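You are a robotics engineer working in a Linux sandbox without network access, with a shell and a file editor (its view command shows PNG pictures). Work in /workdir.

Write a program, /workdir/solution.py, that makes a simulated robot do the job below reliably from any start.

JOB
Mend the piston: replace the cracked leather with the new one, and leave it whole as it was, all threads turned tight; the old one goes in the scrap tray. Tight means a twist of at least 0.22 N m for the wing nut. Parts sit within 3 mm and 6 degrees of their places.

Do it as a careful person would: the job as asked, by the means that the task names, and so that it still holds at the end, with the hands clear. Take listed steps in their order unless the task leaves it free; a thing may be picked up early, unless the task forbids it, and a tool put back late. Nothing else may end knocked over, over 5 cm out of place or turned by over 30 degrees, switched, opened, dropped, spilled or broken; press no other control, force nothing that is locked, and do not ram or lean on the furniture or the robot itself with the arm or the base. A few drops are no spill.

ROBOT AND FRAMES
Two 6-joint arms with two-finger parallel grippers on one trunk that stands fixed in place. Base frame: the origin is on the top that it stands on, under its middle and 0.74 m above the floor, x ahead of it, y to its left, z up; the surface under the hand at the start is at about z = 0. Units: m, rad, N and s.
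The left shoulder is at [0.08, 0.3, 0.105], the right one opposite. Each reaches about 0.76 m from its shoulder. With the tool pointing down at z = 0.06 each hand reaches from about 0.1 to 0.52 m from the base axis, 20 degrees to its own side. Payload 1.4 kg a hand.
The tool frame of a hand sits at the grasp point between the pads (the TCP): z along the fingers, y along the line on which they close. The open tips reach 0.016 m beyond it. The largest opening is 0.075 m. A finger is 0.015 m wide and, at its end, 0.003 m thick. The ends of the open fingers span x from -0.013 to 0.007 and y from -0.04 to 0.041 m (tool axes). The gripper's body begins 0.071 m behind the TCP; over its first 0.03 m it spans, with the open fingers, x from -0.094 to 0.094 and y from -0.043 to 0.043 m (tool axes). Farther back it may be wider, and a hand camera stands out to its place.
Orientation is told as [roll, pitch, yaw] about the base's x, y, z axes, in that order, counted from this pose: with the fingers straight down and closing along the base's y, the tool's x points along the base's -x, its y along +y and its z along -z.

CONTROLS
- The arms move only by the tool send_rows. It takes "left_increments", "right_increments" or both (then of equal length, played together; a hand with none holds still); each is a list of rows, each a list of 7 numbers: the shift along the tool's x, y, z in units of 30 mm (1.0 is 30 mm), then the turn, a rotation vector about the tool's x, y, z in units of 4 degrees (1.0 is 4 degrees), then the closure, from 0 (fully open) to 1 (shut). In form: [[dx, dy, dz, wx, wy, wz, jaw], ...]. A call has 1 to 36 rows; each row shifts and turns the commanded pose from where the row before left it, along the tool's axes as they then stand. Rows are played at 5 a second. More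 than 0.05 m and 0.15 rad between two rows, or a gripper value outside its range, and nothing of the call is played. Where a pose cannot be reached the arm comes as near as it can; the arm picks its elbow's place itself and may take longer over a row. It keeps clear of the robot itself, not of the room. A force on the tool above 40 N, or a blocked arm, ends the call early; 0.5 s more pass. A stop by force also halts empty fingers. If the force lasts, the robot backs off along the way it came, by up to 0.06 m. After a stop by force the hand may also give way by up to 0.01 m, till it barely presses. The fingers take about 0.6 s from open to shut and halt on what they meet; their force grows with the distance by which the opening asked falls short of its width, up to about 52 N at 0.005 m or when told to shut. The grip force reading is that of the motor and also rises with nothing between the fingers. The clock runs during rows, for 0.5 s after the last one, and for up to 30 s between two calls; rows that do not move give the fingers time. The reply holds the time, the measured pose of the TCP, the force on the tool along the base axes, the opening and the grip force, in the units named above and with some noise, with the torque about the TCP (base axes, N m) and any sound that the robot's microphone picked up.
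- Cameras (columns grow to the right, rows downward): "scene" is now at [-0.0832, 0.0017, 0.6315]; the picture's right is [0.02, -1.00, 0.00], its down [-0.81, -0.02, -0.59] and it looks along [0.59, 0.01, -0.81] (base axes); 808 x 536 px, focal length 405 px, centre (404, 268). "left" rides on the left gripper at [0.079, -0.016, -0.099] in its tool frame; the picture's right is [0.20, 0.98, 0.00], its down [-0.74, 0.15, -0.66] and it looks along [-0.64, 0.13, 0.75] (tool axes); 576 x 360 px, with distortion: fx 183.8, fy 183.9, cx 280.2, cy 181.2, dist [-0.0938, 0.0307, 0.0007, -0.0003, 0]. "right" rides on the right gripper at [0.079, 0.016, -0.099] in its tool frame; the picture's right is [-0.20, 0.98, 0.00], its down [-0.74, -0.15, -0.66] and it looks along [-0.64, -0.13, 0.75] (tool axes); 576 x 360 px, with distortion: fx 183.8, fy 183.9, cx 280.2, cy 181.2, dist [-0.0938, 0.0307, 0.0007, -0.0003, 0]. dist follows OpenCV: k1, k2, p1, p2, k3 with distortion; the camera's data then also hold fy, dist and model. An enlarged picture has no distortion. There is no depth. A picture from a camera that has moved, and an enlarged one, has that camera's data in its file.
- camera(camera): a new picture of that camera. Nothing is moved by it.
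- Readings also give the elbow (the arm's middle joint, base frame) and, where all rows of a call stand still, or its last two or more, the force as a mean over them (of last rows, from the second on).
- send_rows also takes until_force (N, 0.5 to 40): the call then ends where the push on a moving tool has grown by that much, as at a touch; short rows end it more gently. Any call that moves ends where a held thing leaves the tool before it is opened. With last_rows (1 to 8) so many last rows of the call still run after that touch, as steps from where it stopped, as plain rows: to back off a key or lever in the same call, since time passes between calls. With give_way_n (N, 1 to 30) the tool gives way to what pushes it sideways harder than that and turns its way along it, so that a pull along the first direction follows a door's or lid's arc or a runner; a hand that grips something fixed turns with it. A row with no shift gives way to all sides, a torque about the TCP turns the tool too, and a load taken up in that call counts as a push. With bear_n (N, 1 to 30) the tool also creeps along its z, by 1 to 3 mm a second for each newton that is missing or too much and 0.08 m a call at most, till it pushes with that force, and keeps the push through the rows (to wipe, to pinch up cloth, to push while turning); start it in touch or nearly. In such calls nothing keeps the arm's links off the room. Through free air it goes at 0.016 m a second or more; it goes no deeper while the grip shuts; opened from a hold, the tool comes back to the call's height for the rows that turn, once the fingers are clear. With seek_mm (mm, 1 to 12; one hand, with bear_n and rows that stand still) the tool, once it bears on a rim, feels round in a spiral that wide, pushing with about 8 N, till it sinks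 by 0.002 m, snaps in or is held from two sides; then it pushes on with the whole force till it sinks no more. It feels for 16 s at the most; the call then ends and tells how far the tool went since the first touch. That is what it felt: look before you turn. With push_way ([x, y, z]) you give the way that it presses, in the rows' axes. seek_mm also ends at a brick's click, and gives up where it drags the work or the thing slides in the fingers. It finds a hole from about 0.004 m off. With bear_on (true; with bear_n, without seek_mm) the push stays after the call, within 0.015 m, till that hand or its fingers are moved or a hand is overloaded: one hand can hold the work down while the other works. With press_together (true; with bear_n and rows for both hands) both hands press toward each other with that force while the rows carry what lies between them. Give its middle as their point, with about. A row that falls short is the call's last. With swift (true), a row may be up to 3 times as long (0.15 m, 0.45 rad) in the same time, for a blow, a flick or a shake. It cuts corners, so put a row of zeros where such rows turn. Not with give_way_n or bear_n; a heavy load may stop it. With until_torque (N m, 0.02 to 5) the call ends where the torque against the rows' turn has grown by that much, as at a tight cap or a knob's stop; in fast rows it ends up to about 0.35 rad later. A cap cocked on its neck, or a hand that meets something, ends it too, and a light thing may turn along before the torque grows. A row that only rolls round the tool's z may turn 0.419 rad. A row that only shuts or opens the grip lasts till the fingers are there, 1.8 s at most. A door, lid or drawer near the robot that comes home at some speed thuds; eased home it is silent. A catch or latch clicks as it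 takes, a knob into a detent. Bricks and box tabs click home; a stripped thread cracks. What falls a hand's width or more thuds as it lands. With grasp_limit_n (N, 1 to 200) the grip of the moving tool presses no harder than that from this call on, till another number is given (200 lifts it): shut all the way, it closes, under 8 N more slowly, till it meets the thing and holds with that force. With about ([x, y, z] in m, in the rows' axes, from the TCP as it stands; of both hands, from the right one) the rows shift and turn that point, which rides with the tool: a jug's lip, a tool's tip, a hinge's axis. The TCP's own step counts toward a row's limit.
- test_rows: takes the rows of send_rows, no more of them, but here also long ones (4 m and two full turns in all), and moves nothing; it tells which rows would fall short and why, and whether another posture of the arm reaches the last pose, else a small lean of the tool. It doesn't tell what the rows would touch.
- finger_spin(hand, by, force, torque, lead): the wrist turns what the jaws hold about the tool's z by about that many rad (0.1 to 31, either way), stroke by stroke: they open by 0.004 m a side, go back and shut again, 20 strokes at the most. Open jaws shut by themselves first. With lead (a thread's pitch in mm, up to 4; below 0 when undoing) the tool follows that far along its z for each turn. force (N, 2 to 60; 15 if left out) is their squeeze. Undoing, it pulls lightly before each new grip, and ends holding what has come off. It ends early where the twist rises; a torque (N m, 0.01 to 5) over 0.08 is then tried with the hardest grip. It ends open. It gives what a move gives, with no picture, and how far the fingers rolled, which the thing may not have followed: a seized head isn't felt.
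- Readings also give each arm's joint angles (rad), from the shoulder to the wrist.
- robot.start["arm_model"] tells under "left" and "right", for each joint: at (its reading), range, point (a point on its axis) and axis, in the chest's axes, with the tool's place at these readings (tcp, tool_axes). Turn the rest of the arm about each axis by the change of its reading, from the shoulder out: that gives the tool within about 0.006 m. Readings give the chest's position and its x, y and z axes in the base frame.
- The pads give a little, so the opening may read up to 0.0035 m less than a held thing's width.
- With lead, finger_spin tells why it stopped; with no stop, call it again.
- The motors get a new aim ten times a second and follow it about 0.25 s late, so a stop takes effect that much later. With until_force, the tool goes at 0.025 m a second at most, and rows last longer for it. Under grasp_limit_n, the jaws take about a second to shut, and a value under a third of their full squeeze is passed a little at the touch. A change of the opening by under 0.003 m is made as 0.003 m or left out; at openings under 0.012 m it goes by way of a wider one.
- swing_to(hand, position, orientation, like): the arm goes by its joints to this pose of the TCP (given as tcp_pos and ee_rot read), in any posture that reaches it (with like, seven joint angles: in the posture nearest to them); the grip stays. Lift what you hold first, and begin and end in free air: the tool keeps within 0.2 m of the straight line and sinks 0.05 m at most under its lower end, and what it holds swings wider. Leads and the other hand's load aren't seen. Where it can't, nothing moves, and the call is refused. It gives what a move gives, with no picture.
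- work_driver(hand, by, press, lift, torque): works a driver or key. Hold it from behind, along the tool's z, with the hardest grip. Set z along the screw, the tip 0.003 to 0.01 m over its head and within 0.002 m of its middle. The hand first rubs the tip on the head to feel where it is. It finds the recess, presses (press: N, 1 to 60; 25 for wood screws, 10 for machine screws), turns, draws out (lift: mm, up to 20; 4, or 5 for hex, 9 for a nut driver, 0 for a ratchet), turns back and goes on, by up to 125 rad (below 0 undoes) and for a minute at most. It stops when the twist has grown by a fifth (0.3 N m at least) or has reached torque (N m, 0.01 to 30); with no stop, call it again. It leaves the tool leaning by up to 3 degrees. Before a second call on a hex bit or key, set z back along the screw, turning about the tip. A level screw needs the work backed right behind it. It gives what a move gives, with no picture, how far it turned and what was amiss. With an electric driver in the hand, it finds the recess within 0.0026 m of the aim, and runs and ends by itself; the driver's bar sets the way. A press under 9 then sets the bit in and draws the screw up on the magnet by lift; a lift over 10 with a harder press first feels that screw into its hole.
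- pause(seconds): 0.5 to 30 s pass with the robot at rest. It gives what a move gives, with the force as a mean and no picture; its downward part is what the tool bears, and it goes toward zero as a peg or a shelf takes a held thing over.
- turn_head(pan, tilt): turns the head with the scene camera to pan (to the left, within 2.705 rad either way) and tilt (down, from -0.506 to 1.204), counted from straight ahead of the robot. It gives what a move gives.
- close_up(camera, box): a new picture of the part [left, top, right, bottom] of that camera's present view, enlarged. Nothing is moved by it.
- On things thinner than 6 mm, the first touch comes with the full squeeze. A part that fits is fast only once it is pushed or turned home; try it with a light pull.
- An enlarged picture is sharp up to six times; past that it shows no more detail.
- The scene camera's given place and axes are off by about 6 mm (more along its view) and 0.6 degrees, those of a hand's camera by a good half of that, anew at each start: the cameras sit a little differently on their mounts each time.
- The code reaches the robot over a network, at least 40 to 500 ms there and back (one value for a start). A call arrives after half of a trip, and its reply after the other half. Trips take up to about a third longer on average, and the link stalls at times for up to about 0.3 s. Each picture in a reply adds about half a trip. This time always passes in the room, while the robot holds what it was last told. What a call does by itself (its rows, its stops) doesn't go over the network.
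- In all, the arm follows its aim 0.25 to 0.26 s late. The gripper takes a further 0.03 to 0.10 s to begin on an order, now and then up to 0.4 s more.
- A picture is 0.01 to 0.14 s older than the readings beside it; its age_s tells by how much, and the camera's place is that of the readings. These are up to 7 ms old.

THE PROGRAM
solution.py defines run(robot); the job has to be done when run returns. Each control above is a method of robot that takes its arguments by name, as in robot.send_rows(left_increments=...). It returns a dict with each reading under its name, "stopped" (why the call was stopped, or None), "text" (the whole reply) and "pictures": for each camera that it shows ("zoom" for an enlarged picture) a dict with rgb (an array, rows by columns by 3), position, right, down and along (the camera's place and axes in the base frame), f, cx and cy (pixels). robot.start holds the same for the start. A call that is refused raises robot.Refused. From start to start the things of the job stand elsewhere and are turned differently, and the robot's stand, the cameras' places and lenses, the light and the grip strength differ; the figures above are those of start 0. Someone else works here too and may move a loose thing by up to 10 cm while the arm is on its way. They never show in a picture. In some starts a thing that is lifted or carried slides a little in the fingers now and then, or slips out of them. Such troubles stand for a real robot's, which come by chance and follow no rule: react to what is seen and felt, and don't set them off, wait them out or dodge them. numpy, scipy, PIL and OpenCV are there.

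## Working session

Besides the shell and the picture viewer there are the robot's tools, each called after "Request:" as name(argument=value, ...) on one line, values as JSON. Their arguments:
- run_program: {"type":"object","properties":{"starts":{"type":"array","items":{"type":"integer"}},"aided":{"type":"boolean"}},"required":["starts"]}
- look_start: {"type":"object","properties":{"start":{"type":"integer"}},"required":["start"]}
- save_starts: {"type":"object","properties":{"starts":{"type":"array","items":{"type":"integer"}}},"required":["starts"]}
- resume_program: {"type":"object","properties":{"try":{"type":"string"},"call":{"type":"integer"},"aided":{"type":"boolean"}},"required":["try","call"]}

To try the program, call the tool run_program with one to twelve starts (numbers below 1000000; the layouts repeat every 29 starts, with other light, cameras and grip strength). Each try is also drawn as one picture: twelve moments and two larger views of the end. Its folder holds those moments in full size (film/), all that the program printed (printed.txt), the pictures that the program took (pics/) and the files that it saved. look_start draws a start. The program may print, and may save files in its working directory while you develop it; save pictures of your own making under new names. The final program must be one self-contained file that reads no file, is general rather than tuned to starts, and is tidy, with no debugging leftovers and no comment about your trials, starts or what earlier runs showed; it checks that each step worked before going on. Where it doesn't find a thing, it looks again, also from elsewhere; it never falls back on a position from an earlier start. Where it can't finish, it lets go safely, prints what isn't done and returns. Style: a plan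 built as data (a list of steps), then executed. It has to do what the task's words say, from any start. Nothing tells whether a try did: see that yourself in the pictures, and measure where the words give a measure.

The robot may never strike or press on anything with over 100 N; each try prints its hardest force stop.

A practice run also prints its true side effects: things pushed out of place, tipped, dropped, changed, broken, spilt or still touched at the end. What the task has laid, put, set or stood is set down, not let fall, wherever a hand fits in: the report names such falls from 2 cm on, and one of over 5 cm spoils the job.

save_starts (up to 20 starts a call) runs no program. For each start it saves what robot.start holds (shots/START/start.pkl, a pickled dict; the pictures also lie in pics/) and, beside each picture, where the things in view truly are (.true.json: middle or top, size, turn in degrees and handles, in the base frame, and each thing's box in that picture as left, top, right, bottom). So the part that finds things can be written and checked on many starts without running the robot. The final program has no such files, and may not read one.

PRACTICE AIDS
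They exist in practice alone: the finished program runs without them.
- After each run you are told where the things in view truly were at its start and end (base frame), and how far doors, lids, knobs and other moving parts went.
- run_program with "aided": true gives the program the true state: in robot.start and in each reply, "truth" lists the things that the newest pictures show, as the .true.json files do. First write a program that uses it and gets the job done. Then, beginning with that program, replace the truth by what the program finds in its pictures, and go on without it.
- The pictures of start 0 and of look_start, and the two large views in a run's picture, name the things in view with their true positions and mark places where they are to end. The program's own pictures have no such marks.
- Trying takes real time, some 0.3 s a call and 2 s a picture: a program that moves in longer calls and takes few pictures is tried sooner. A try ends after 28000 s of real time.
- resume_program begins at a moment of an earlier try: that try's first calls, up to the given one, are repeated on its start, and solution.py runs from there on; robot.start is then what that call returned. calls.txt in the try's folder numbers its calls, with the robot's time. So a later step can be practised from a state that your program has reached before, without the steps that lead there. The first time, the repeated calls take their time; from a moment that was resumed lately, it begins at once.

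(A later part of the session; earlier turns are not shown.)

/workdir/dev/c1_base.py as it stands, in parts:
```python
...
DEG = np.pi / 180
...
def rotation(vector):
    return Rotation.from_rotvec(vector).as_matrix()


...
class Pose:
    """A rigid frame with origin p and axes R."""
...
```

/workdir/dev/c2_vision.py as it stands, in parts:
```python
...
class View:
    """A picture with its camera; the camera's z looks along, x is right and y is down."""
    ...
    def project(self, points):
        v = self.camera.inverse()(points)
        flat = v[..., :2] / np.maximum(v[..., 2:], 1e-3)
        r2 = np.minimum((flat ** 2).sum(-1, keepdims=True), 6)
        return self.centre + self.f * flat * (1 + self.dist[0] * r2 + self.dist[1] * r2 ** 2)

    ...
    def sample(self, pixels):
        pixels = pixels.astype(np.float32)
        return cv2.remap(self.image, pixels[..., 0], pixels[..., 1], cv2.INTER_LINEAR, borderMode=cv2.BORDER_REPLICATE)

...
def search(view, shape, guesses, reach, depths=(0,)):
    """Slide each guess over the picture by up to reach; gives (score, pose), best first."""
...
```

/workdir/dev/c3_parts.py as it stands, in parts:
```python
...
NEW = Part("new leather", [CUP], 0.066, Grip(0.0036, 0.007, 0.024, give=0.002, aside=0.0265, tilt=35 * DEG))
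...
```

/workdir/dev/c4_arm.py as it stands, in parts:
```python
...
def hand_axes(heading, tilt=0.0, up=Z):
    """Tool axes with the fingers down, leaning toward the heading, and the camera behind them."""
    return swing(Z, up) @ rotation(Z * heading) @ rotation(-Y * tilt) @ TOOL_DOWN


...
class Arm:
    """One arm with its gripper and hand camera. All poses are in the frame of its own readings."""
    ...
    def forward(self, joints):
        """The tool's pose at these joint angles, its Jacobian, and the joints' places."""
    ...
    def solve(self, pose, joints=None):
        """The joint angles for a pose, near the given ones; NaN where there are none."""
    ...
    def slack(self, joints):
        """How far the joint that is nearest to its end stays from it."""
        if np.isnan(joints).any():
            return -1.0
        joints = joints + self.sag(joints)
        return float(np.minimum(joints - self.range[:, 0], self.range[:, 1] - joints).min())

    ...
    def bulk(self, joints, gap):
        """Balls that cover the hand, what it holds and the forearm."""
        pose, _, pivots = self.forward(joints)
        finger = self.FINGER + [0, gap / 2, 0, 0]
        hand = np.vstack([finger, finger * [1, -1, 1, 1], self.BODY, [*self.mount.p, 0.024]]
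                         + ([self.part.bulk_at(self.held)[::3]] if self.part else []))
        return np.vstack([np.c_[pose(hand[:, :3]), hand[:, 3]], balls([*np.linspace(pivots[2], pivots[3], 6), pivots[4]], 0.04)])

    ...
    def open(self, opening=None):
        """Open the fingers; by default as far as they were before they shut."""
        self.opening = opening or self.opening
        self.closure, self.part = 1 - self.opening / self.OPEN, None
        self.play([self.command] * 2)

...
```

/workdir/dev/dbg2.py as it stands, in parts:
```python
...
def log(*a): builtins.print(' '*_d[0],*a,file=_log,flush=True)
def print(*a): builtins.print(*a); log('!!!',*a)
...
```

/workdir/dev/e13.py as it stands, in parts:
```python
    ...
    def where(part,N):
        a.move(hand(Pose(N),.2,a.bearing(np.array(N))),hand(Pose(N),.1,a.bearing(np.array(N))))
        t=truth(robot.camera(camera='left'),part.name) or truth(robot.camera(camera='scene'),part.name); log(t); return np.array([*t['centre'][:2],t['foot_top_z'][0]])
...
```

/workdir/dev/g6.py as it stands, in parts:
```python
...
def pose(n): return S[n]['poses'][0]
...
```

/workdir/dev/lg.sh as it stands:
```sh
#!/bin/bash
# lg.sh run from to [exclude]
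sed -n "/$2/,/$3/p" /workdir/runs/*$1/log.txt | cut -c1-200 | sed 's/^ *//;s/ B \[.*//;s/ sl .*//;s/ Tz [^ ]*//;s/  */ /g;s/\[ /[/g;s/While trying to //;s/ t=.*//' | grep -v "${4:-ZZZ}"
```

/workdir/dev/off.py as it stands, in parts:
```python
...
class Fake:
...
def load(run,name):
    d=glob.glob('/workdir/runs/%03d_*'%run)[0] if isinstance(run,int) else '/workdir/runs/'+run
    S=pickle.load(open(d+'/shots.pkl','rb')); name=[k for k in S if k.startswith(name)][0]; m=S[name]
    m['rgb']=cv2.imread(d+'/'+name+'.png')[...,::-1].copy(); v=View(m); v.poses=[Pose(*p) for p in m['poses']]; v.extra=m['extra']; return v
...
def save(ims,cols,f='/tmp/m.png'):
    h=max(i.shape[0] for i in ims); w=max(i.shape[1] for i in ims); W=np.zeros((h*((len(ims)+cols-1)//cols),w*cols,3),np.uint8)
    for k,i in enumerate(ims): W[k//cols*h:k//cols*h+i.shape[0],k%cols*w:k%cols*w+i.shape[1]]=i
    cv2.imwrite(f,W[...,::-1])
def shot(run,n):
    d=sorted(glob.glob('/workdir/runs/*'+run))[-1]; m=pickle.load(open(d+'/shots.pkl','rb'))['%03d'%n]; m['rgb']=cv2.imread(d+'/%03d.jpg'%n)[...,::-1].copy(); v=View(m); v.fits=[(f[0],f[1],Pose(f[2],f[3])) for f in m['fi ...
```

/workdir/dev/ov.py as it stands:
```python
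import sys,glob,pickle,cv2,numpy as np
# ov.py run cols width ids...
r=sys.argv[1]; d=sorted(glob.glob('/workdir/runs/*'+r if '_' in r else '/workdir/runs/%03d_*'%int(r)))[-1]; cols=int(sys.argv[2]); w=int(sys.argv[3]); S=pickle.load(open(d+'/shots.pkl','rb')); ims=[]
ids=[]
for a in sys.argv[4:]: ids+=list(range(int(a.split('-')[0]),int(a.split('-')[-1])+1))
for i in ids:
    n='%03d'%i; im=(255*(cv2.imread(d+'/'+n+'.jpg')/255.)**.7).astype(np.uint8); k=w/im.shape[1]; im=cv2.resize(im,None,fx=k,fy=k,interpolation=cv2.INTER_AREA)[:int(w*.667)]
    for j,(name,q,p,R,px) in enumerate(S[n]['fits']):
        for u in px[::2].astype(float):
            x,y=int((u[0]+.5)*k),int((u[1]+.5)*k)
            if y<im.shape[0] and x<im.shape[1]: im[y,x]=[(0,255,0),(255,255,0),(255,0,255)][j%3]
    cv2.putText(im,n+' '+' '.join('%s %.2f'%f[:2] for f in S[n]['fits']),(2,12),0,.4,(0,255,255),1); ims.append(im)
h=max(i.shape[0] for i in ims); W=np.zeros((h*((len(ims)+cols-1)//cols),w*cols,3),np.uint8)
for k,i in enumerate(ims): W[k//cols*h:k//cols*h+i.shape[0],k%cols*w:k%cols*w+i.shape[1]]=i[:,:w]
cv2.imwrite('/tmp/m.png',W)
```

Request:
run_program(starts=[0])

```text
start 0: the program ran to its end; ended at 39 s after 132 calls; force stops 0; side effects: none; picture: runs/028_start0/film.png
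truly, at the start (base frame, m): new leather middle [0.374, 0.094, 0.008], turned -98.0 degrees; brass valve seat middle [0.29, 0.15, 0.084], turned -90.0 degrees; red valve disc middle [0.29, 0.15, 0.104], turned -90.0 degrees; iron valve weight middle [0.29, 0.15, 0.119], turned -90.0 degrees; steel collar middle [0.29, 0.15, 0.136], turned -90.0 degrees; wing nut middle [0.29, 0.15, 0.154], turned -90.0 degrees; cracked leather middle [0.29, 0.15, 0.073], turned -90.0 degrees; scrap top [0.37, -0.1, 0.004], turned -90.0 degrees; piston leaflet middle [0.614, 0.278, 0.133], turned -91.0 degrees; scrap tray middle [0.37, -0.1, 0.012], turned -90.0 degrees; seedling pot middle [0.65, -0.44, 0.043], turned 0.0 degrees
truly, at the end (base frame, m): new leather middle [0.374, 0.094, 0.008], turned -98.0 degrees; brass valve seat middle [0.29, 0.15, 0.084], turned -90.0 degrees; red valve disc middle [0.29, 0.15, 0.104], turned -90.0 degrees; iron valve weight middle [0.29, 0.15, 0.119], turned -90.0 degrees; steel collar middle [0.29, 0.15, 0.136], turned -90.0 degrees; wing nut middle [0.29, 0.15, 0.154], turned -90.0 degrees; cracked leather middle [0.29, 0.15, 0.073], turned -90.0 degrees; scrap top [0.37, -0.1, 0.004], turned -90.0 degrees; piston leaflet middle [0.614, 0.278, 0.133], turned -91.0 degrees; scrap tray middle [0.37, -0.1, 0.012], turned -90.0 degrees; seedling pot middle [0.65, -0.44, 0.043], turned 0.0 degrees
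```

```bash
cd /workdir/runs && python3 -c "
import pickle,glob
o=pickle.load(open(sorted(glob.glob('028*'))[0]+'/t.pkl','rb'))
for k in (0,22,44,47,88): print(o[k][:4],o[k][4][:700])
"
```

```text
(-110, 0.012, 35, 0) left hand would fall short: row 2, 3, 4, 5, 6, 7, 8, 9, 10, 11, 12, 13, 14, 15, 16, 17, 18, 19, 20, 21, 22, 23, 24, 25, 26, 27 (row 2: the arm would meet the robot's body; short by 0.08 m and 0.332 rad; no clear posture reaches the last pose from here)
(-90, 0.012, 35, 0) left hand would fall short: row 3, 4, 5, 6, 7, 8, 9, 10, 11, 12, 13, 14, 15, 16, 17, 18, 19, 20, 21, 22, 23, 24, 25, 26, 27 (row 3: the arm would meet the robot's body; short by 0.116 m and 0.436 rad; no clear posture reaches the last pose from here)
(-70, 0.012, 35, 0) left hand would fall short: row 10, 11, 12, 13, 14, 15, 16, 17, 18, 19, 20, 21, 22, 23, 24, 25, 26, 27 (row 10: the arm would meet the robot's body; short by 0.007 m and 0.0 rad; no clear posture reaches the last pose from here)
(-70, 0.012, 35, 45) left hand would fall short: row 3, 4, 5, 20, 21, 22, 23, 24, 25, 26, 27 (row 3: the arm would meet the robot's body; short by 0.003 m and 0.017 rad; no clear posture reaches the last pose from here)
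(0, 0.012, 35, 0) left hand would fall short: row 16, 17, 18, 19, 20, 21, 22, 23, 24, 25, 26, 27 (row 16: the arm would meet the robot's body; short by 0.004 m and 0.0 rad; no clear posture reaches the last pose from here)
```

```bash
cd /workdir/dev && cat > tr.py <<'EOF'
from off import *
import re
o=pickle.load(open(sorted(glob.glob('/workdir/runs/028*'))[0]+'/t.pkl','rb'))
a=Arm(Fake(0),'left'); D={}
for b,z,tilt,off,t in o:
    m=re.search(r'short: row ([\d, ]+) \(row \d+: ([^;]*)',t); rows=[int(x) for x in m.group(1).split(',')] if m else []
    ok=[k for k in range(3,28) if k not in rows]
    D.setdefault((tilt,off),{})[b,z]='%2d-%2d%s'%(32-(ok[0]-3),32-(ok[-1]-3),' ' if not m or 'body' in m.group(2) else '*') if ok else '  --  '
print(list(next(iter(D.values()))))
for k,v in D.items(): print('%10s'%(k,),' '.join(v.values()))
print(set(re.search(r'\(row \d+: ([^;]*)',t[4]).group(1) for t in o if '(row' in t[4]))
EOF
python3 tr.py
```

```text
[(-110, 0.012), (-110, 0.05), (-90, 0.012), (-90, 0.05), (-70, 0.012), (-70, 0.05), (-45, 0.012), (-45, 0.05), (0, 0.012), (0, 0.05), (45, 0.012), (45, 0.05)]
   (35, 0)   --     --     --     --   32-26  32-22  32-24  32-22  32-20  32-22  32-19  32-22 
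   (20, 0)   --     --     --     --   32-20  32-20  32-20  32-20  32-20  32-20  32-20  32-20 
    (0, 0)   --     --     --     --   32-17  32-16  32-17  32-16  32-17  32-16  32-17  32-15 
  (35, 45)   --     --   18-18  20-15  29-16  32-14  32-16  32-14  32-13  32-14  32-15  32-14 
 (35, -45)   --     --     --     --   32-18  32-15  32-16  32-14  32-17  32-14  32-21  32-14 
  (35, 90)   --   18-15    --   17-16    --     --   32-16  32-13* 32-13* 32-13* 32-14  32-13*
 (35, -90)   --     --     --     --   32-17  32-16  32-14  32-13* 32-13* 32-13* 32-16  32-13*
  (20, 90) 17-17  19-16    --   20-16  32-27  32-16  32-15  32-13  32-13  32-13  32-14  32-13 
 (20, -90)   --     --     --     --   32-17  32-16  32-15  32-13  32-13  32-13  32-15  32-13 
 (-45, 90)   --     --   18-17  22-16  32-15  32-15  32-10  32-12  32-11  32-12  32-16  32-15 
(-45, -90)   --     --     --     --     --     --   32-17  32-15  32-11  32-12  32-10  32-12 
{'joint 6 at its end (1 is at the shoulder)', "the arm would meet the robot's body"}
```

```bash
cd /workdir/dev && cat > tr2.py <<'EOF'
from off import *
import re,itertools
o=pickle.load(open(sorted(glob.glob('/workdir/runs/028*'))[0]+'/t.pkl','rb'))
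a=Arm(Fake(0),'left'); data=[]
for b,z,tilt,off,t in o:
    m=re.search(r'short: row ([\d, ]+) \(row \d+: ([^;]*)',t); rows=[int(x) for x in m.group(1).split(',')] if m else []
    for k in range(3,28):
        p=Pose(a.base+(.32-.01*(k-3))*rotation(Z*b*DEG)@X+Z*z,hand_axes((b+off)*DEG,tilt*DEG)); q=a.solve(p)
        if a.slack(q)<.02: continue
        if k in rows and (b<=-90 or (b==-70 and 3 in rows and 27 in rows and len(rows)==25)): continue
        data.append((a.bulk(q,.024),k not in rows,(b,z,tilt,off,32-k+3),a.forward(q)[2]))
ok=np.array([d[1] for d in data]); print(len(ok),ok.sum())
def dist(P,n=None): return np.array([(cdist(d[0][:n,:3],P).min(1)-d[0][:n,3]).min() for d in data])
F=np.c_[dist(np.linspace([0,0,0],[0,0,.6],60)),dist(np.linspace([.06,.21,0],[.06,.39,0],20)),dist(np.linspace([.06,.3,0],[.06,.3,.11],12),15),
  np.array([(cdist(d[0][:15,:3],np.linspace(d[3][1],d[3][2],15)).min(1)-d[0][:15,3]).min() for d in data])]
best=[]
for t in itertools.product(np.arange(.04,.13,.01),np.arange(.02,.09,.005),np.arange(.03,.11,.005),np.arange(.02,.1,.01)):
    pr=(F>t).all(1); best.append((10*(pr&~ok).sum()+(~pr&ok).sum(),(pr&~ok).sum(),(~pr&ok).sum(),np.array(t)*1e3))
best.sort(key=lambda x:x[0])
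for x in best[:4]: print(x)
t=best[0][3]/1e3; pr=(F>t).all(1)
for i in np.where(pr&~ok)[0][:14]: print(data[i][2],F[i]*1e3)
print(F[ok].min(0))
EOF
python3 tr2.py
```

```text
2030 1451
(np.int64(206), np.int64(4), np.int64(166), array([50., 60., 30., 50.]))
(np.int64(206), np.int64(4), np.int64(166), array([50., 60., 35., 50.]))
(np.int64(206), np.int64(4), np.int64(166), array([50., 60., 40., 50.]))
(np.int64(206), np.int64(4), np.int64(166), array([50., 60., 45., 50.]))
(-70, 0.012, 20, 90, 18) [56.97 61.49 93.44 74.16]
(-70, 0.05, 35, -90, 15) [170.08  65.39  73.24  54.51]
(-70, 0.05, 20, 90, 15) [82.04 67.56 67.28 50.05]
(-70, 0.05, 20, -90, 15) [152.9   65.75  67.32  50.06]
[0.02 0.04 0.02 0.01]
```

```bash
cd /workdir/dev && ../dev/lg.sh 027_start50 '> unscrew' '> set_aside collar' "mv l\|see .* rod\|grasp_nut\|comes_free\|shut gap 22" | tail -n 22; ../dev/lg.sh 027_start50 '> fit valve seat' '> fit valve disc' "see .* rod\|FOOT" | head -24; python3 ov.py 027_start50 2 600 1 2 38 40
```

```text
> park left left
> free_spot left left
< free_spot ([260. 360. 0.],0.2918)
> go left P[262 360 47]
TEXT heard: thud stopped in row 7 (left hand): the held thing left the tool; the commanded pose is now the measured one
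TEXT heard: thud stopped in row 7 (left hand): the held thing left the tool; the commanded pose is now the measured one
!!! unscrew the wing nut and set it aside: stopped in row 7 (left hand): the held thing left the tool; the commanded pose is now the measured one.
> recover
> set_aside wing nut
> pick_up left wing nut .
> find wing nut
> go left P[211 252 140]
see 033 nut 0.81 at [289.2 199.4 14.6] d [-0.1 1.4 2.5] ax [-1.9 0.8]
see 034 nut 0.81 at [289.3 199.4 14.5] d [0.2 1. 2. ] ax [-2.1 1.6]
see 035 nut 0.53 at [288. 199.5 15.9] d [-1.7 1.5 3.3] ax [-1.5 1.5]
< find P[289 199 15]
> pick_up left wing nut .
> pick_up right wing nut .
!!! unscrew the wing nut and set it aside: the wing nut is out of reach.
> recover
> set_aside wing nut
> set_aside collar
> fit valve seat
> pick_up left valve seat .
> go left P[179 456 90]
mv l 22 P[179 456 90] err [-0.2 0.4 1.9] 0.8 F [0.5 -0.7 0.6] gap 72.3
see 087 seat 0.93 at [180.6 463.1 7.9] d [-0.5 0.9 0.3] ax [-0.1 -0. ]
> go left P[179 457 58]
mv l 4 P[179 457 58] err [0.6 -0.7 -1.6] 0.8 F [-0.1 0.2 1.4] gap 72.3
see 088 seat 0.97 at [180. 460.6 7.6] d [-2.6 -0.3 -0. ] ax [0.2 0.1]
mv l 4 P[178 456 39] err [0.2 -0.7 -1.7] 0.6 F [0. 0.4 1.6] gap 72.3
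see 089 seat 0.93 at [179.8 459.2 7.7] d [-1.3 -0.3 0.1] ax [-0. -0.1]
shut gap 46.8 45.5
TEXT stopped in row 7 (left hand): the held thing left the tool; the commanded pose is now the measured one
TEXT stopped in row 7 (left hand): the held thing left the tool; the commanded pose is now the measured one
!!! fit the valve seat: stopped in row 7 (left hand): the held thing left the tool; the commanded pose is now the measured one.
> recover
> fit valve seat
> align -0.5992
> go left P[287 144 218]
mv l 22 P[287 144 218] err [3.2 -2. 10. ] 2.5 F [-1.1 1.1 -2.2] gap 0.0
see 090 seat 0.38 at [290.4 149. 194.8] d [-8.5 5.9 -3.5] ax [0.9 2.4]
!!! fit the valve seat: the valve seat is not seen in the hand.
> recover
> fit valve seat
> go left P[287 144 200]
```

View /tmp/m.png

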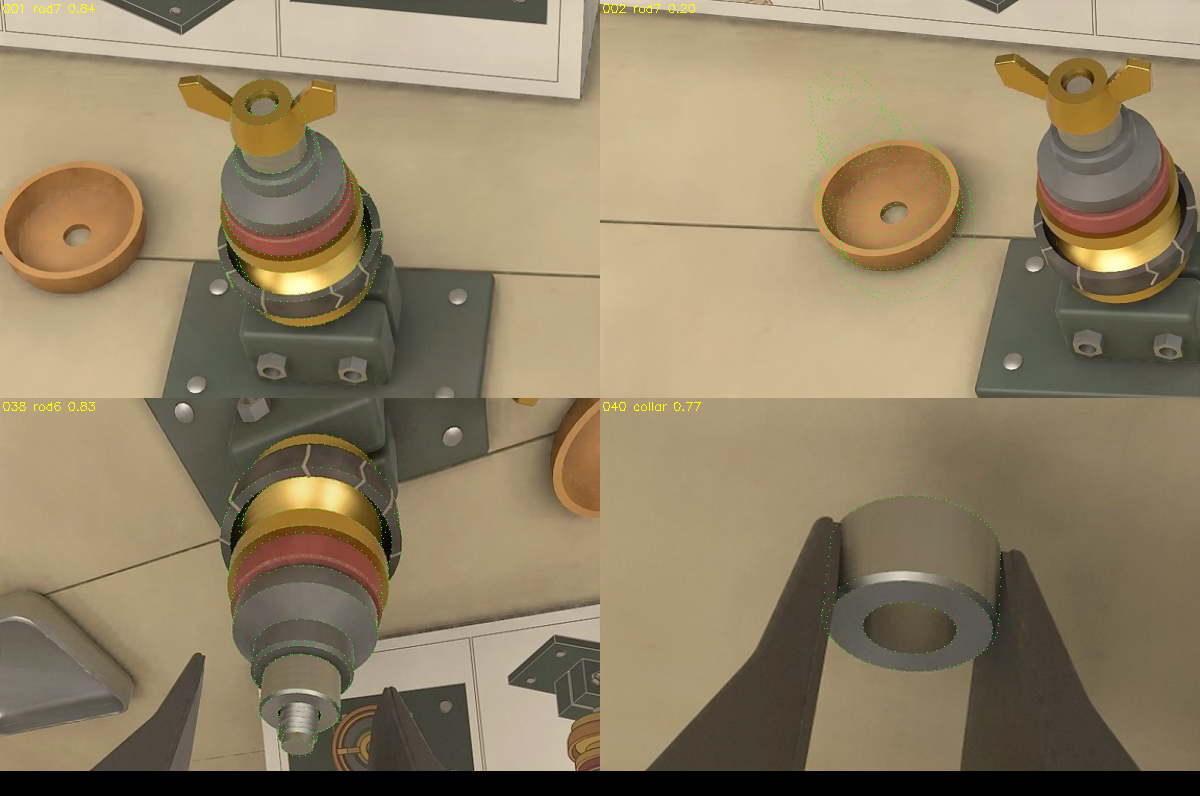

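```bash
cd /workdir/dev && python3 - <<'EOF'
from off import *
v=shot('027_start50',1); rod=Pose(v.fits[0][2].p); k=808/600
print(rod.p, v.fits[0][2].axis)
def bp(u,z):
    d=v.camera.R@np.r_[(np.array(u)*k-v.centre)/v.f,1]; e=v.camera.p; return ((e+d*(rod.p[2]+z-e[2])/d[2])-rod.p)*1e3
for u in [(194,263),(493,274)]: print('plate far',bp(u,.008))
for u in [(219,286),(458,296),(196,384),(444,394)]: print('rivet',bp(u,.009))
for z in (.04,.05,.055):
    print(z,[bp(u,z) for u in [(241,333),(384,341),(390,258)]])
print('block foot',[bp(u,.008) for u in [(244,377),(386,385)]],'bolts',[bp(u,.03) for u in [(272,372),(353,375)]])
v=shot('027_start50',2); 
def bp2(u,z):
    d=v.camera.R@np.r_[((np.array(u)-[600,0])*k-v.centre)/v.f,1]; e=v.camera.p; return ((e+d*(rod.p[2]+z-e[2])/d[2])-rod.p)*1e3
print([bp2(u,.008) for u in [(1011,240),(977,387)]])
EOF
```

```text
[0.28 0.15 0.01] [-0. -0.  1.]
plate far [33.52 58.7   8.  ]
plate far [ 32.75 -60.08   8.  ]
rivet [22.48 46.53  9.  ]
rivet [ 21.35 -47.55   9.  ]
rivet [-21.65  47.22   9.  ]
rivet [-22.46 -46.91   9.  ]
0.04 [array([-17.26,  24.94,  40.  ]), array([-18.7 , -27.72,  40.  ]), array([ 17.6 , -25.27,  40.  ])]
0.05 [array([-23.28,  21.97,  50.  ]), array([-24.7 , -29.78,  50.  ]), array([ 10.98, -27.38,  50.  ])]
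0.055 [array([-26.29,  20.48,  55.  ]), array([-27.69, -30.81,  55.  ]), array([  7.67, -28.43,  55.  ])]
block foot [array([-17.37,  29.91,   8.  ]), array([-18.83, -24.38,   8.  ])] bolts [array([-27.44,  13.65,  30.  ]), array([-27.59, -16.19,  30.  ])]
[array([33.72, 58.4 ,  8.  ]), array([-32.92,  58.64,   8.  ])]
```

```bash
cd /workdir/dev && ls ../runs/027_start35/film | head -20; python3 - <<'EOF'
from off import *
R=Fake(0); v=View(R.start['pictures']['scene']); ims=[]
for side in ('left','right'):
    a=Arm(R,side); im=cv2.resize((255*(v.rgb/255.)**.6).astype(np.uint8),None,fx=3,fy=3,interpolation=cv2.INTER_CUBIC)
    for col,(hx,hy) in (((255,0,0),(.094,.043)),((0,255,0),(.043,.094))):
        for z in (-.071,):
            P=v.project(a.pose(np.array([(hx,hy,z),(-hx,hy,z),(-hx,-hy,z),(hx,-hy,z)])))*3
            cv2.polylines(im,[P.astype(np.int32)],True,col,1)
    c=(v.project(a.pose([0,0,-.06]))*3).astype(int); ims.append(im[max(0,c[1]-200):c[1]+200,c[0]-250:c[0]+250])
save(ims,2)
EOF
```

```text
00_0s.png
01_41s.png
02_70s.png
03_96s.png
04_122s.png
05_161s.png
06_215s.png
07_275s.png
08_344s.png
09_429s.png
10_529s.png
11_621s.png
```

View /tmp/m.png

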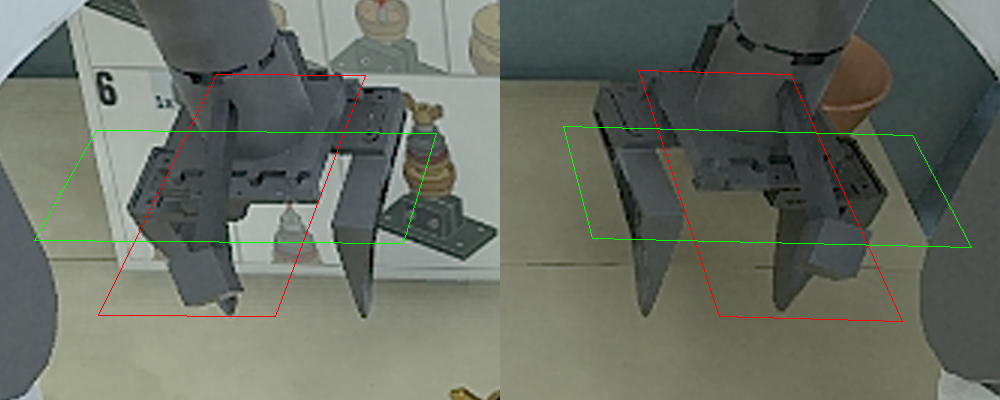

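```bash
cd /workdir/dev && python3 - <<'EOF'
from off import *
res={'new':[],'old':[]}
for d in sorted(glob.glob('/workdir/runs/02[57]_*')):
    S=pickle.load(open(d+'/shots.pkl','rb'))
    for n,m in S.items():
        for f in m['fits']:
            if f[0] in res and f[1]>.42 and f[2][2]<.035:
                v=shot(d.split('/')[-1],int(n)); pose=Pose(f[2],f[3])
                c=[np.median(v.sample(v.project(pose(NEW.points*[k,k,1]))[None])[0],0)+4 for k in (.8,)]+[np.median(v.image[::8,::8].reshape(-1,3),0)+4]
                w=[np.log(x[0]/x[2]) for x in c]
                res[f[0]].append((round(float(w[0]-w[1]),2),d[-2:]+':'+n))
for k,r in res.items(): r.sort(); print(k,len(r),r[:6],r[-6:])
EOF
```

```text
new 71 [(-0.18, '34:012'), (-0.14, '35:013'), (0.04, '55:012'), (0.13, '55:013'), (0.27, '50:075'), (0.38, '47:073')] [(0.71, '32:161'), (0.71, '35:074'), (0.73, '55:074'), (0.75, '50:073'), (0.8, '46:069'), (0.8, '46:070')]
old 63 [(-0.26, '36:079'), (-0.26, '38:100'), (-0.25, '31:090'), (-0.25, '31:141'), (-0.25, '36:082'), (-0.25, '36:089')] [(0.99, '38:105'), (1.0, '38:091'), (1.01, '38:093'), (1.01, '38:107'), (1.01, '38:108'), (1.02, '38:106')]
```

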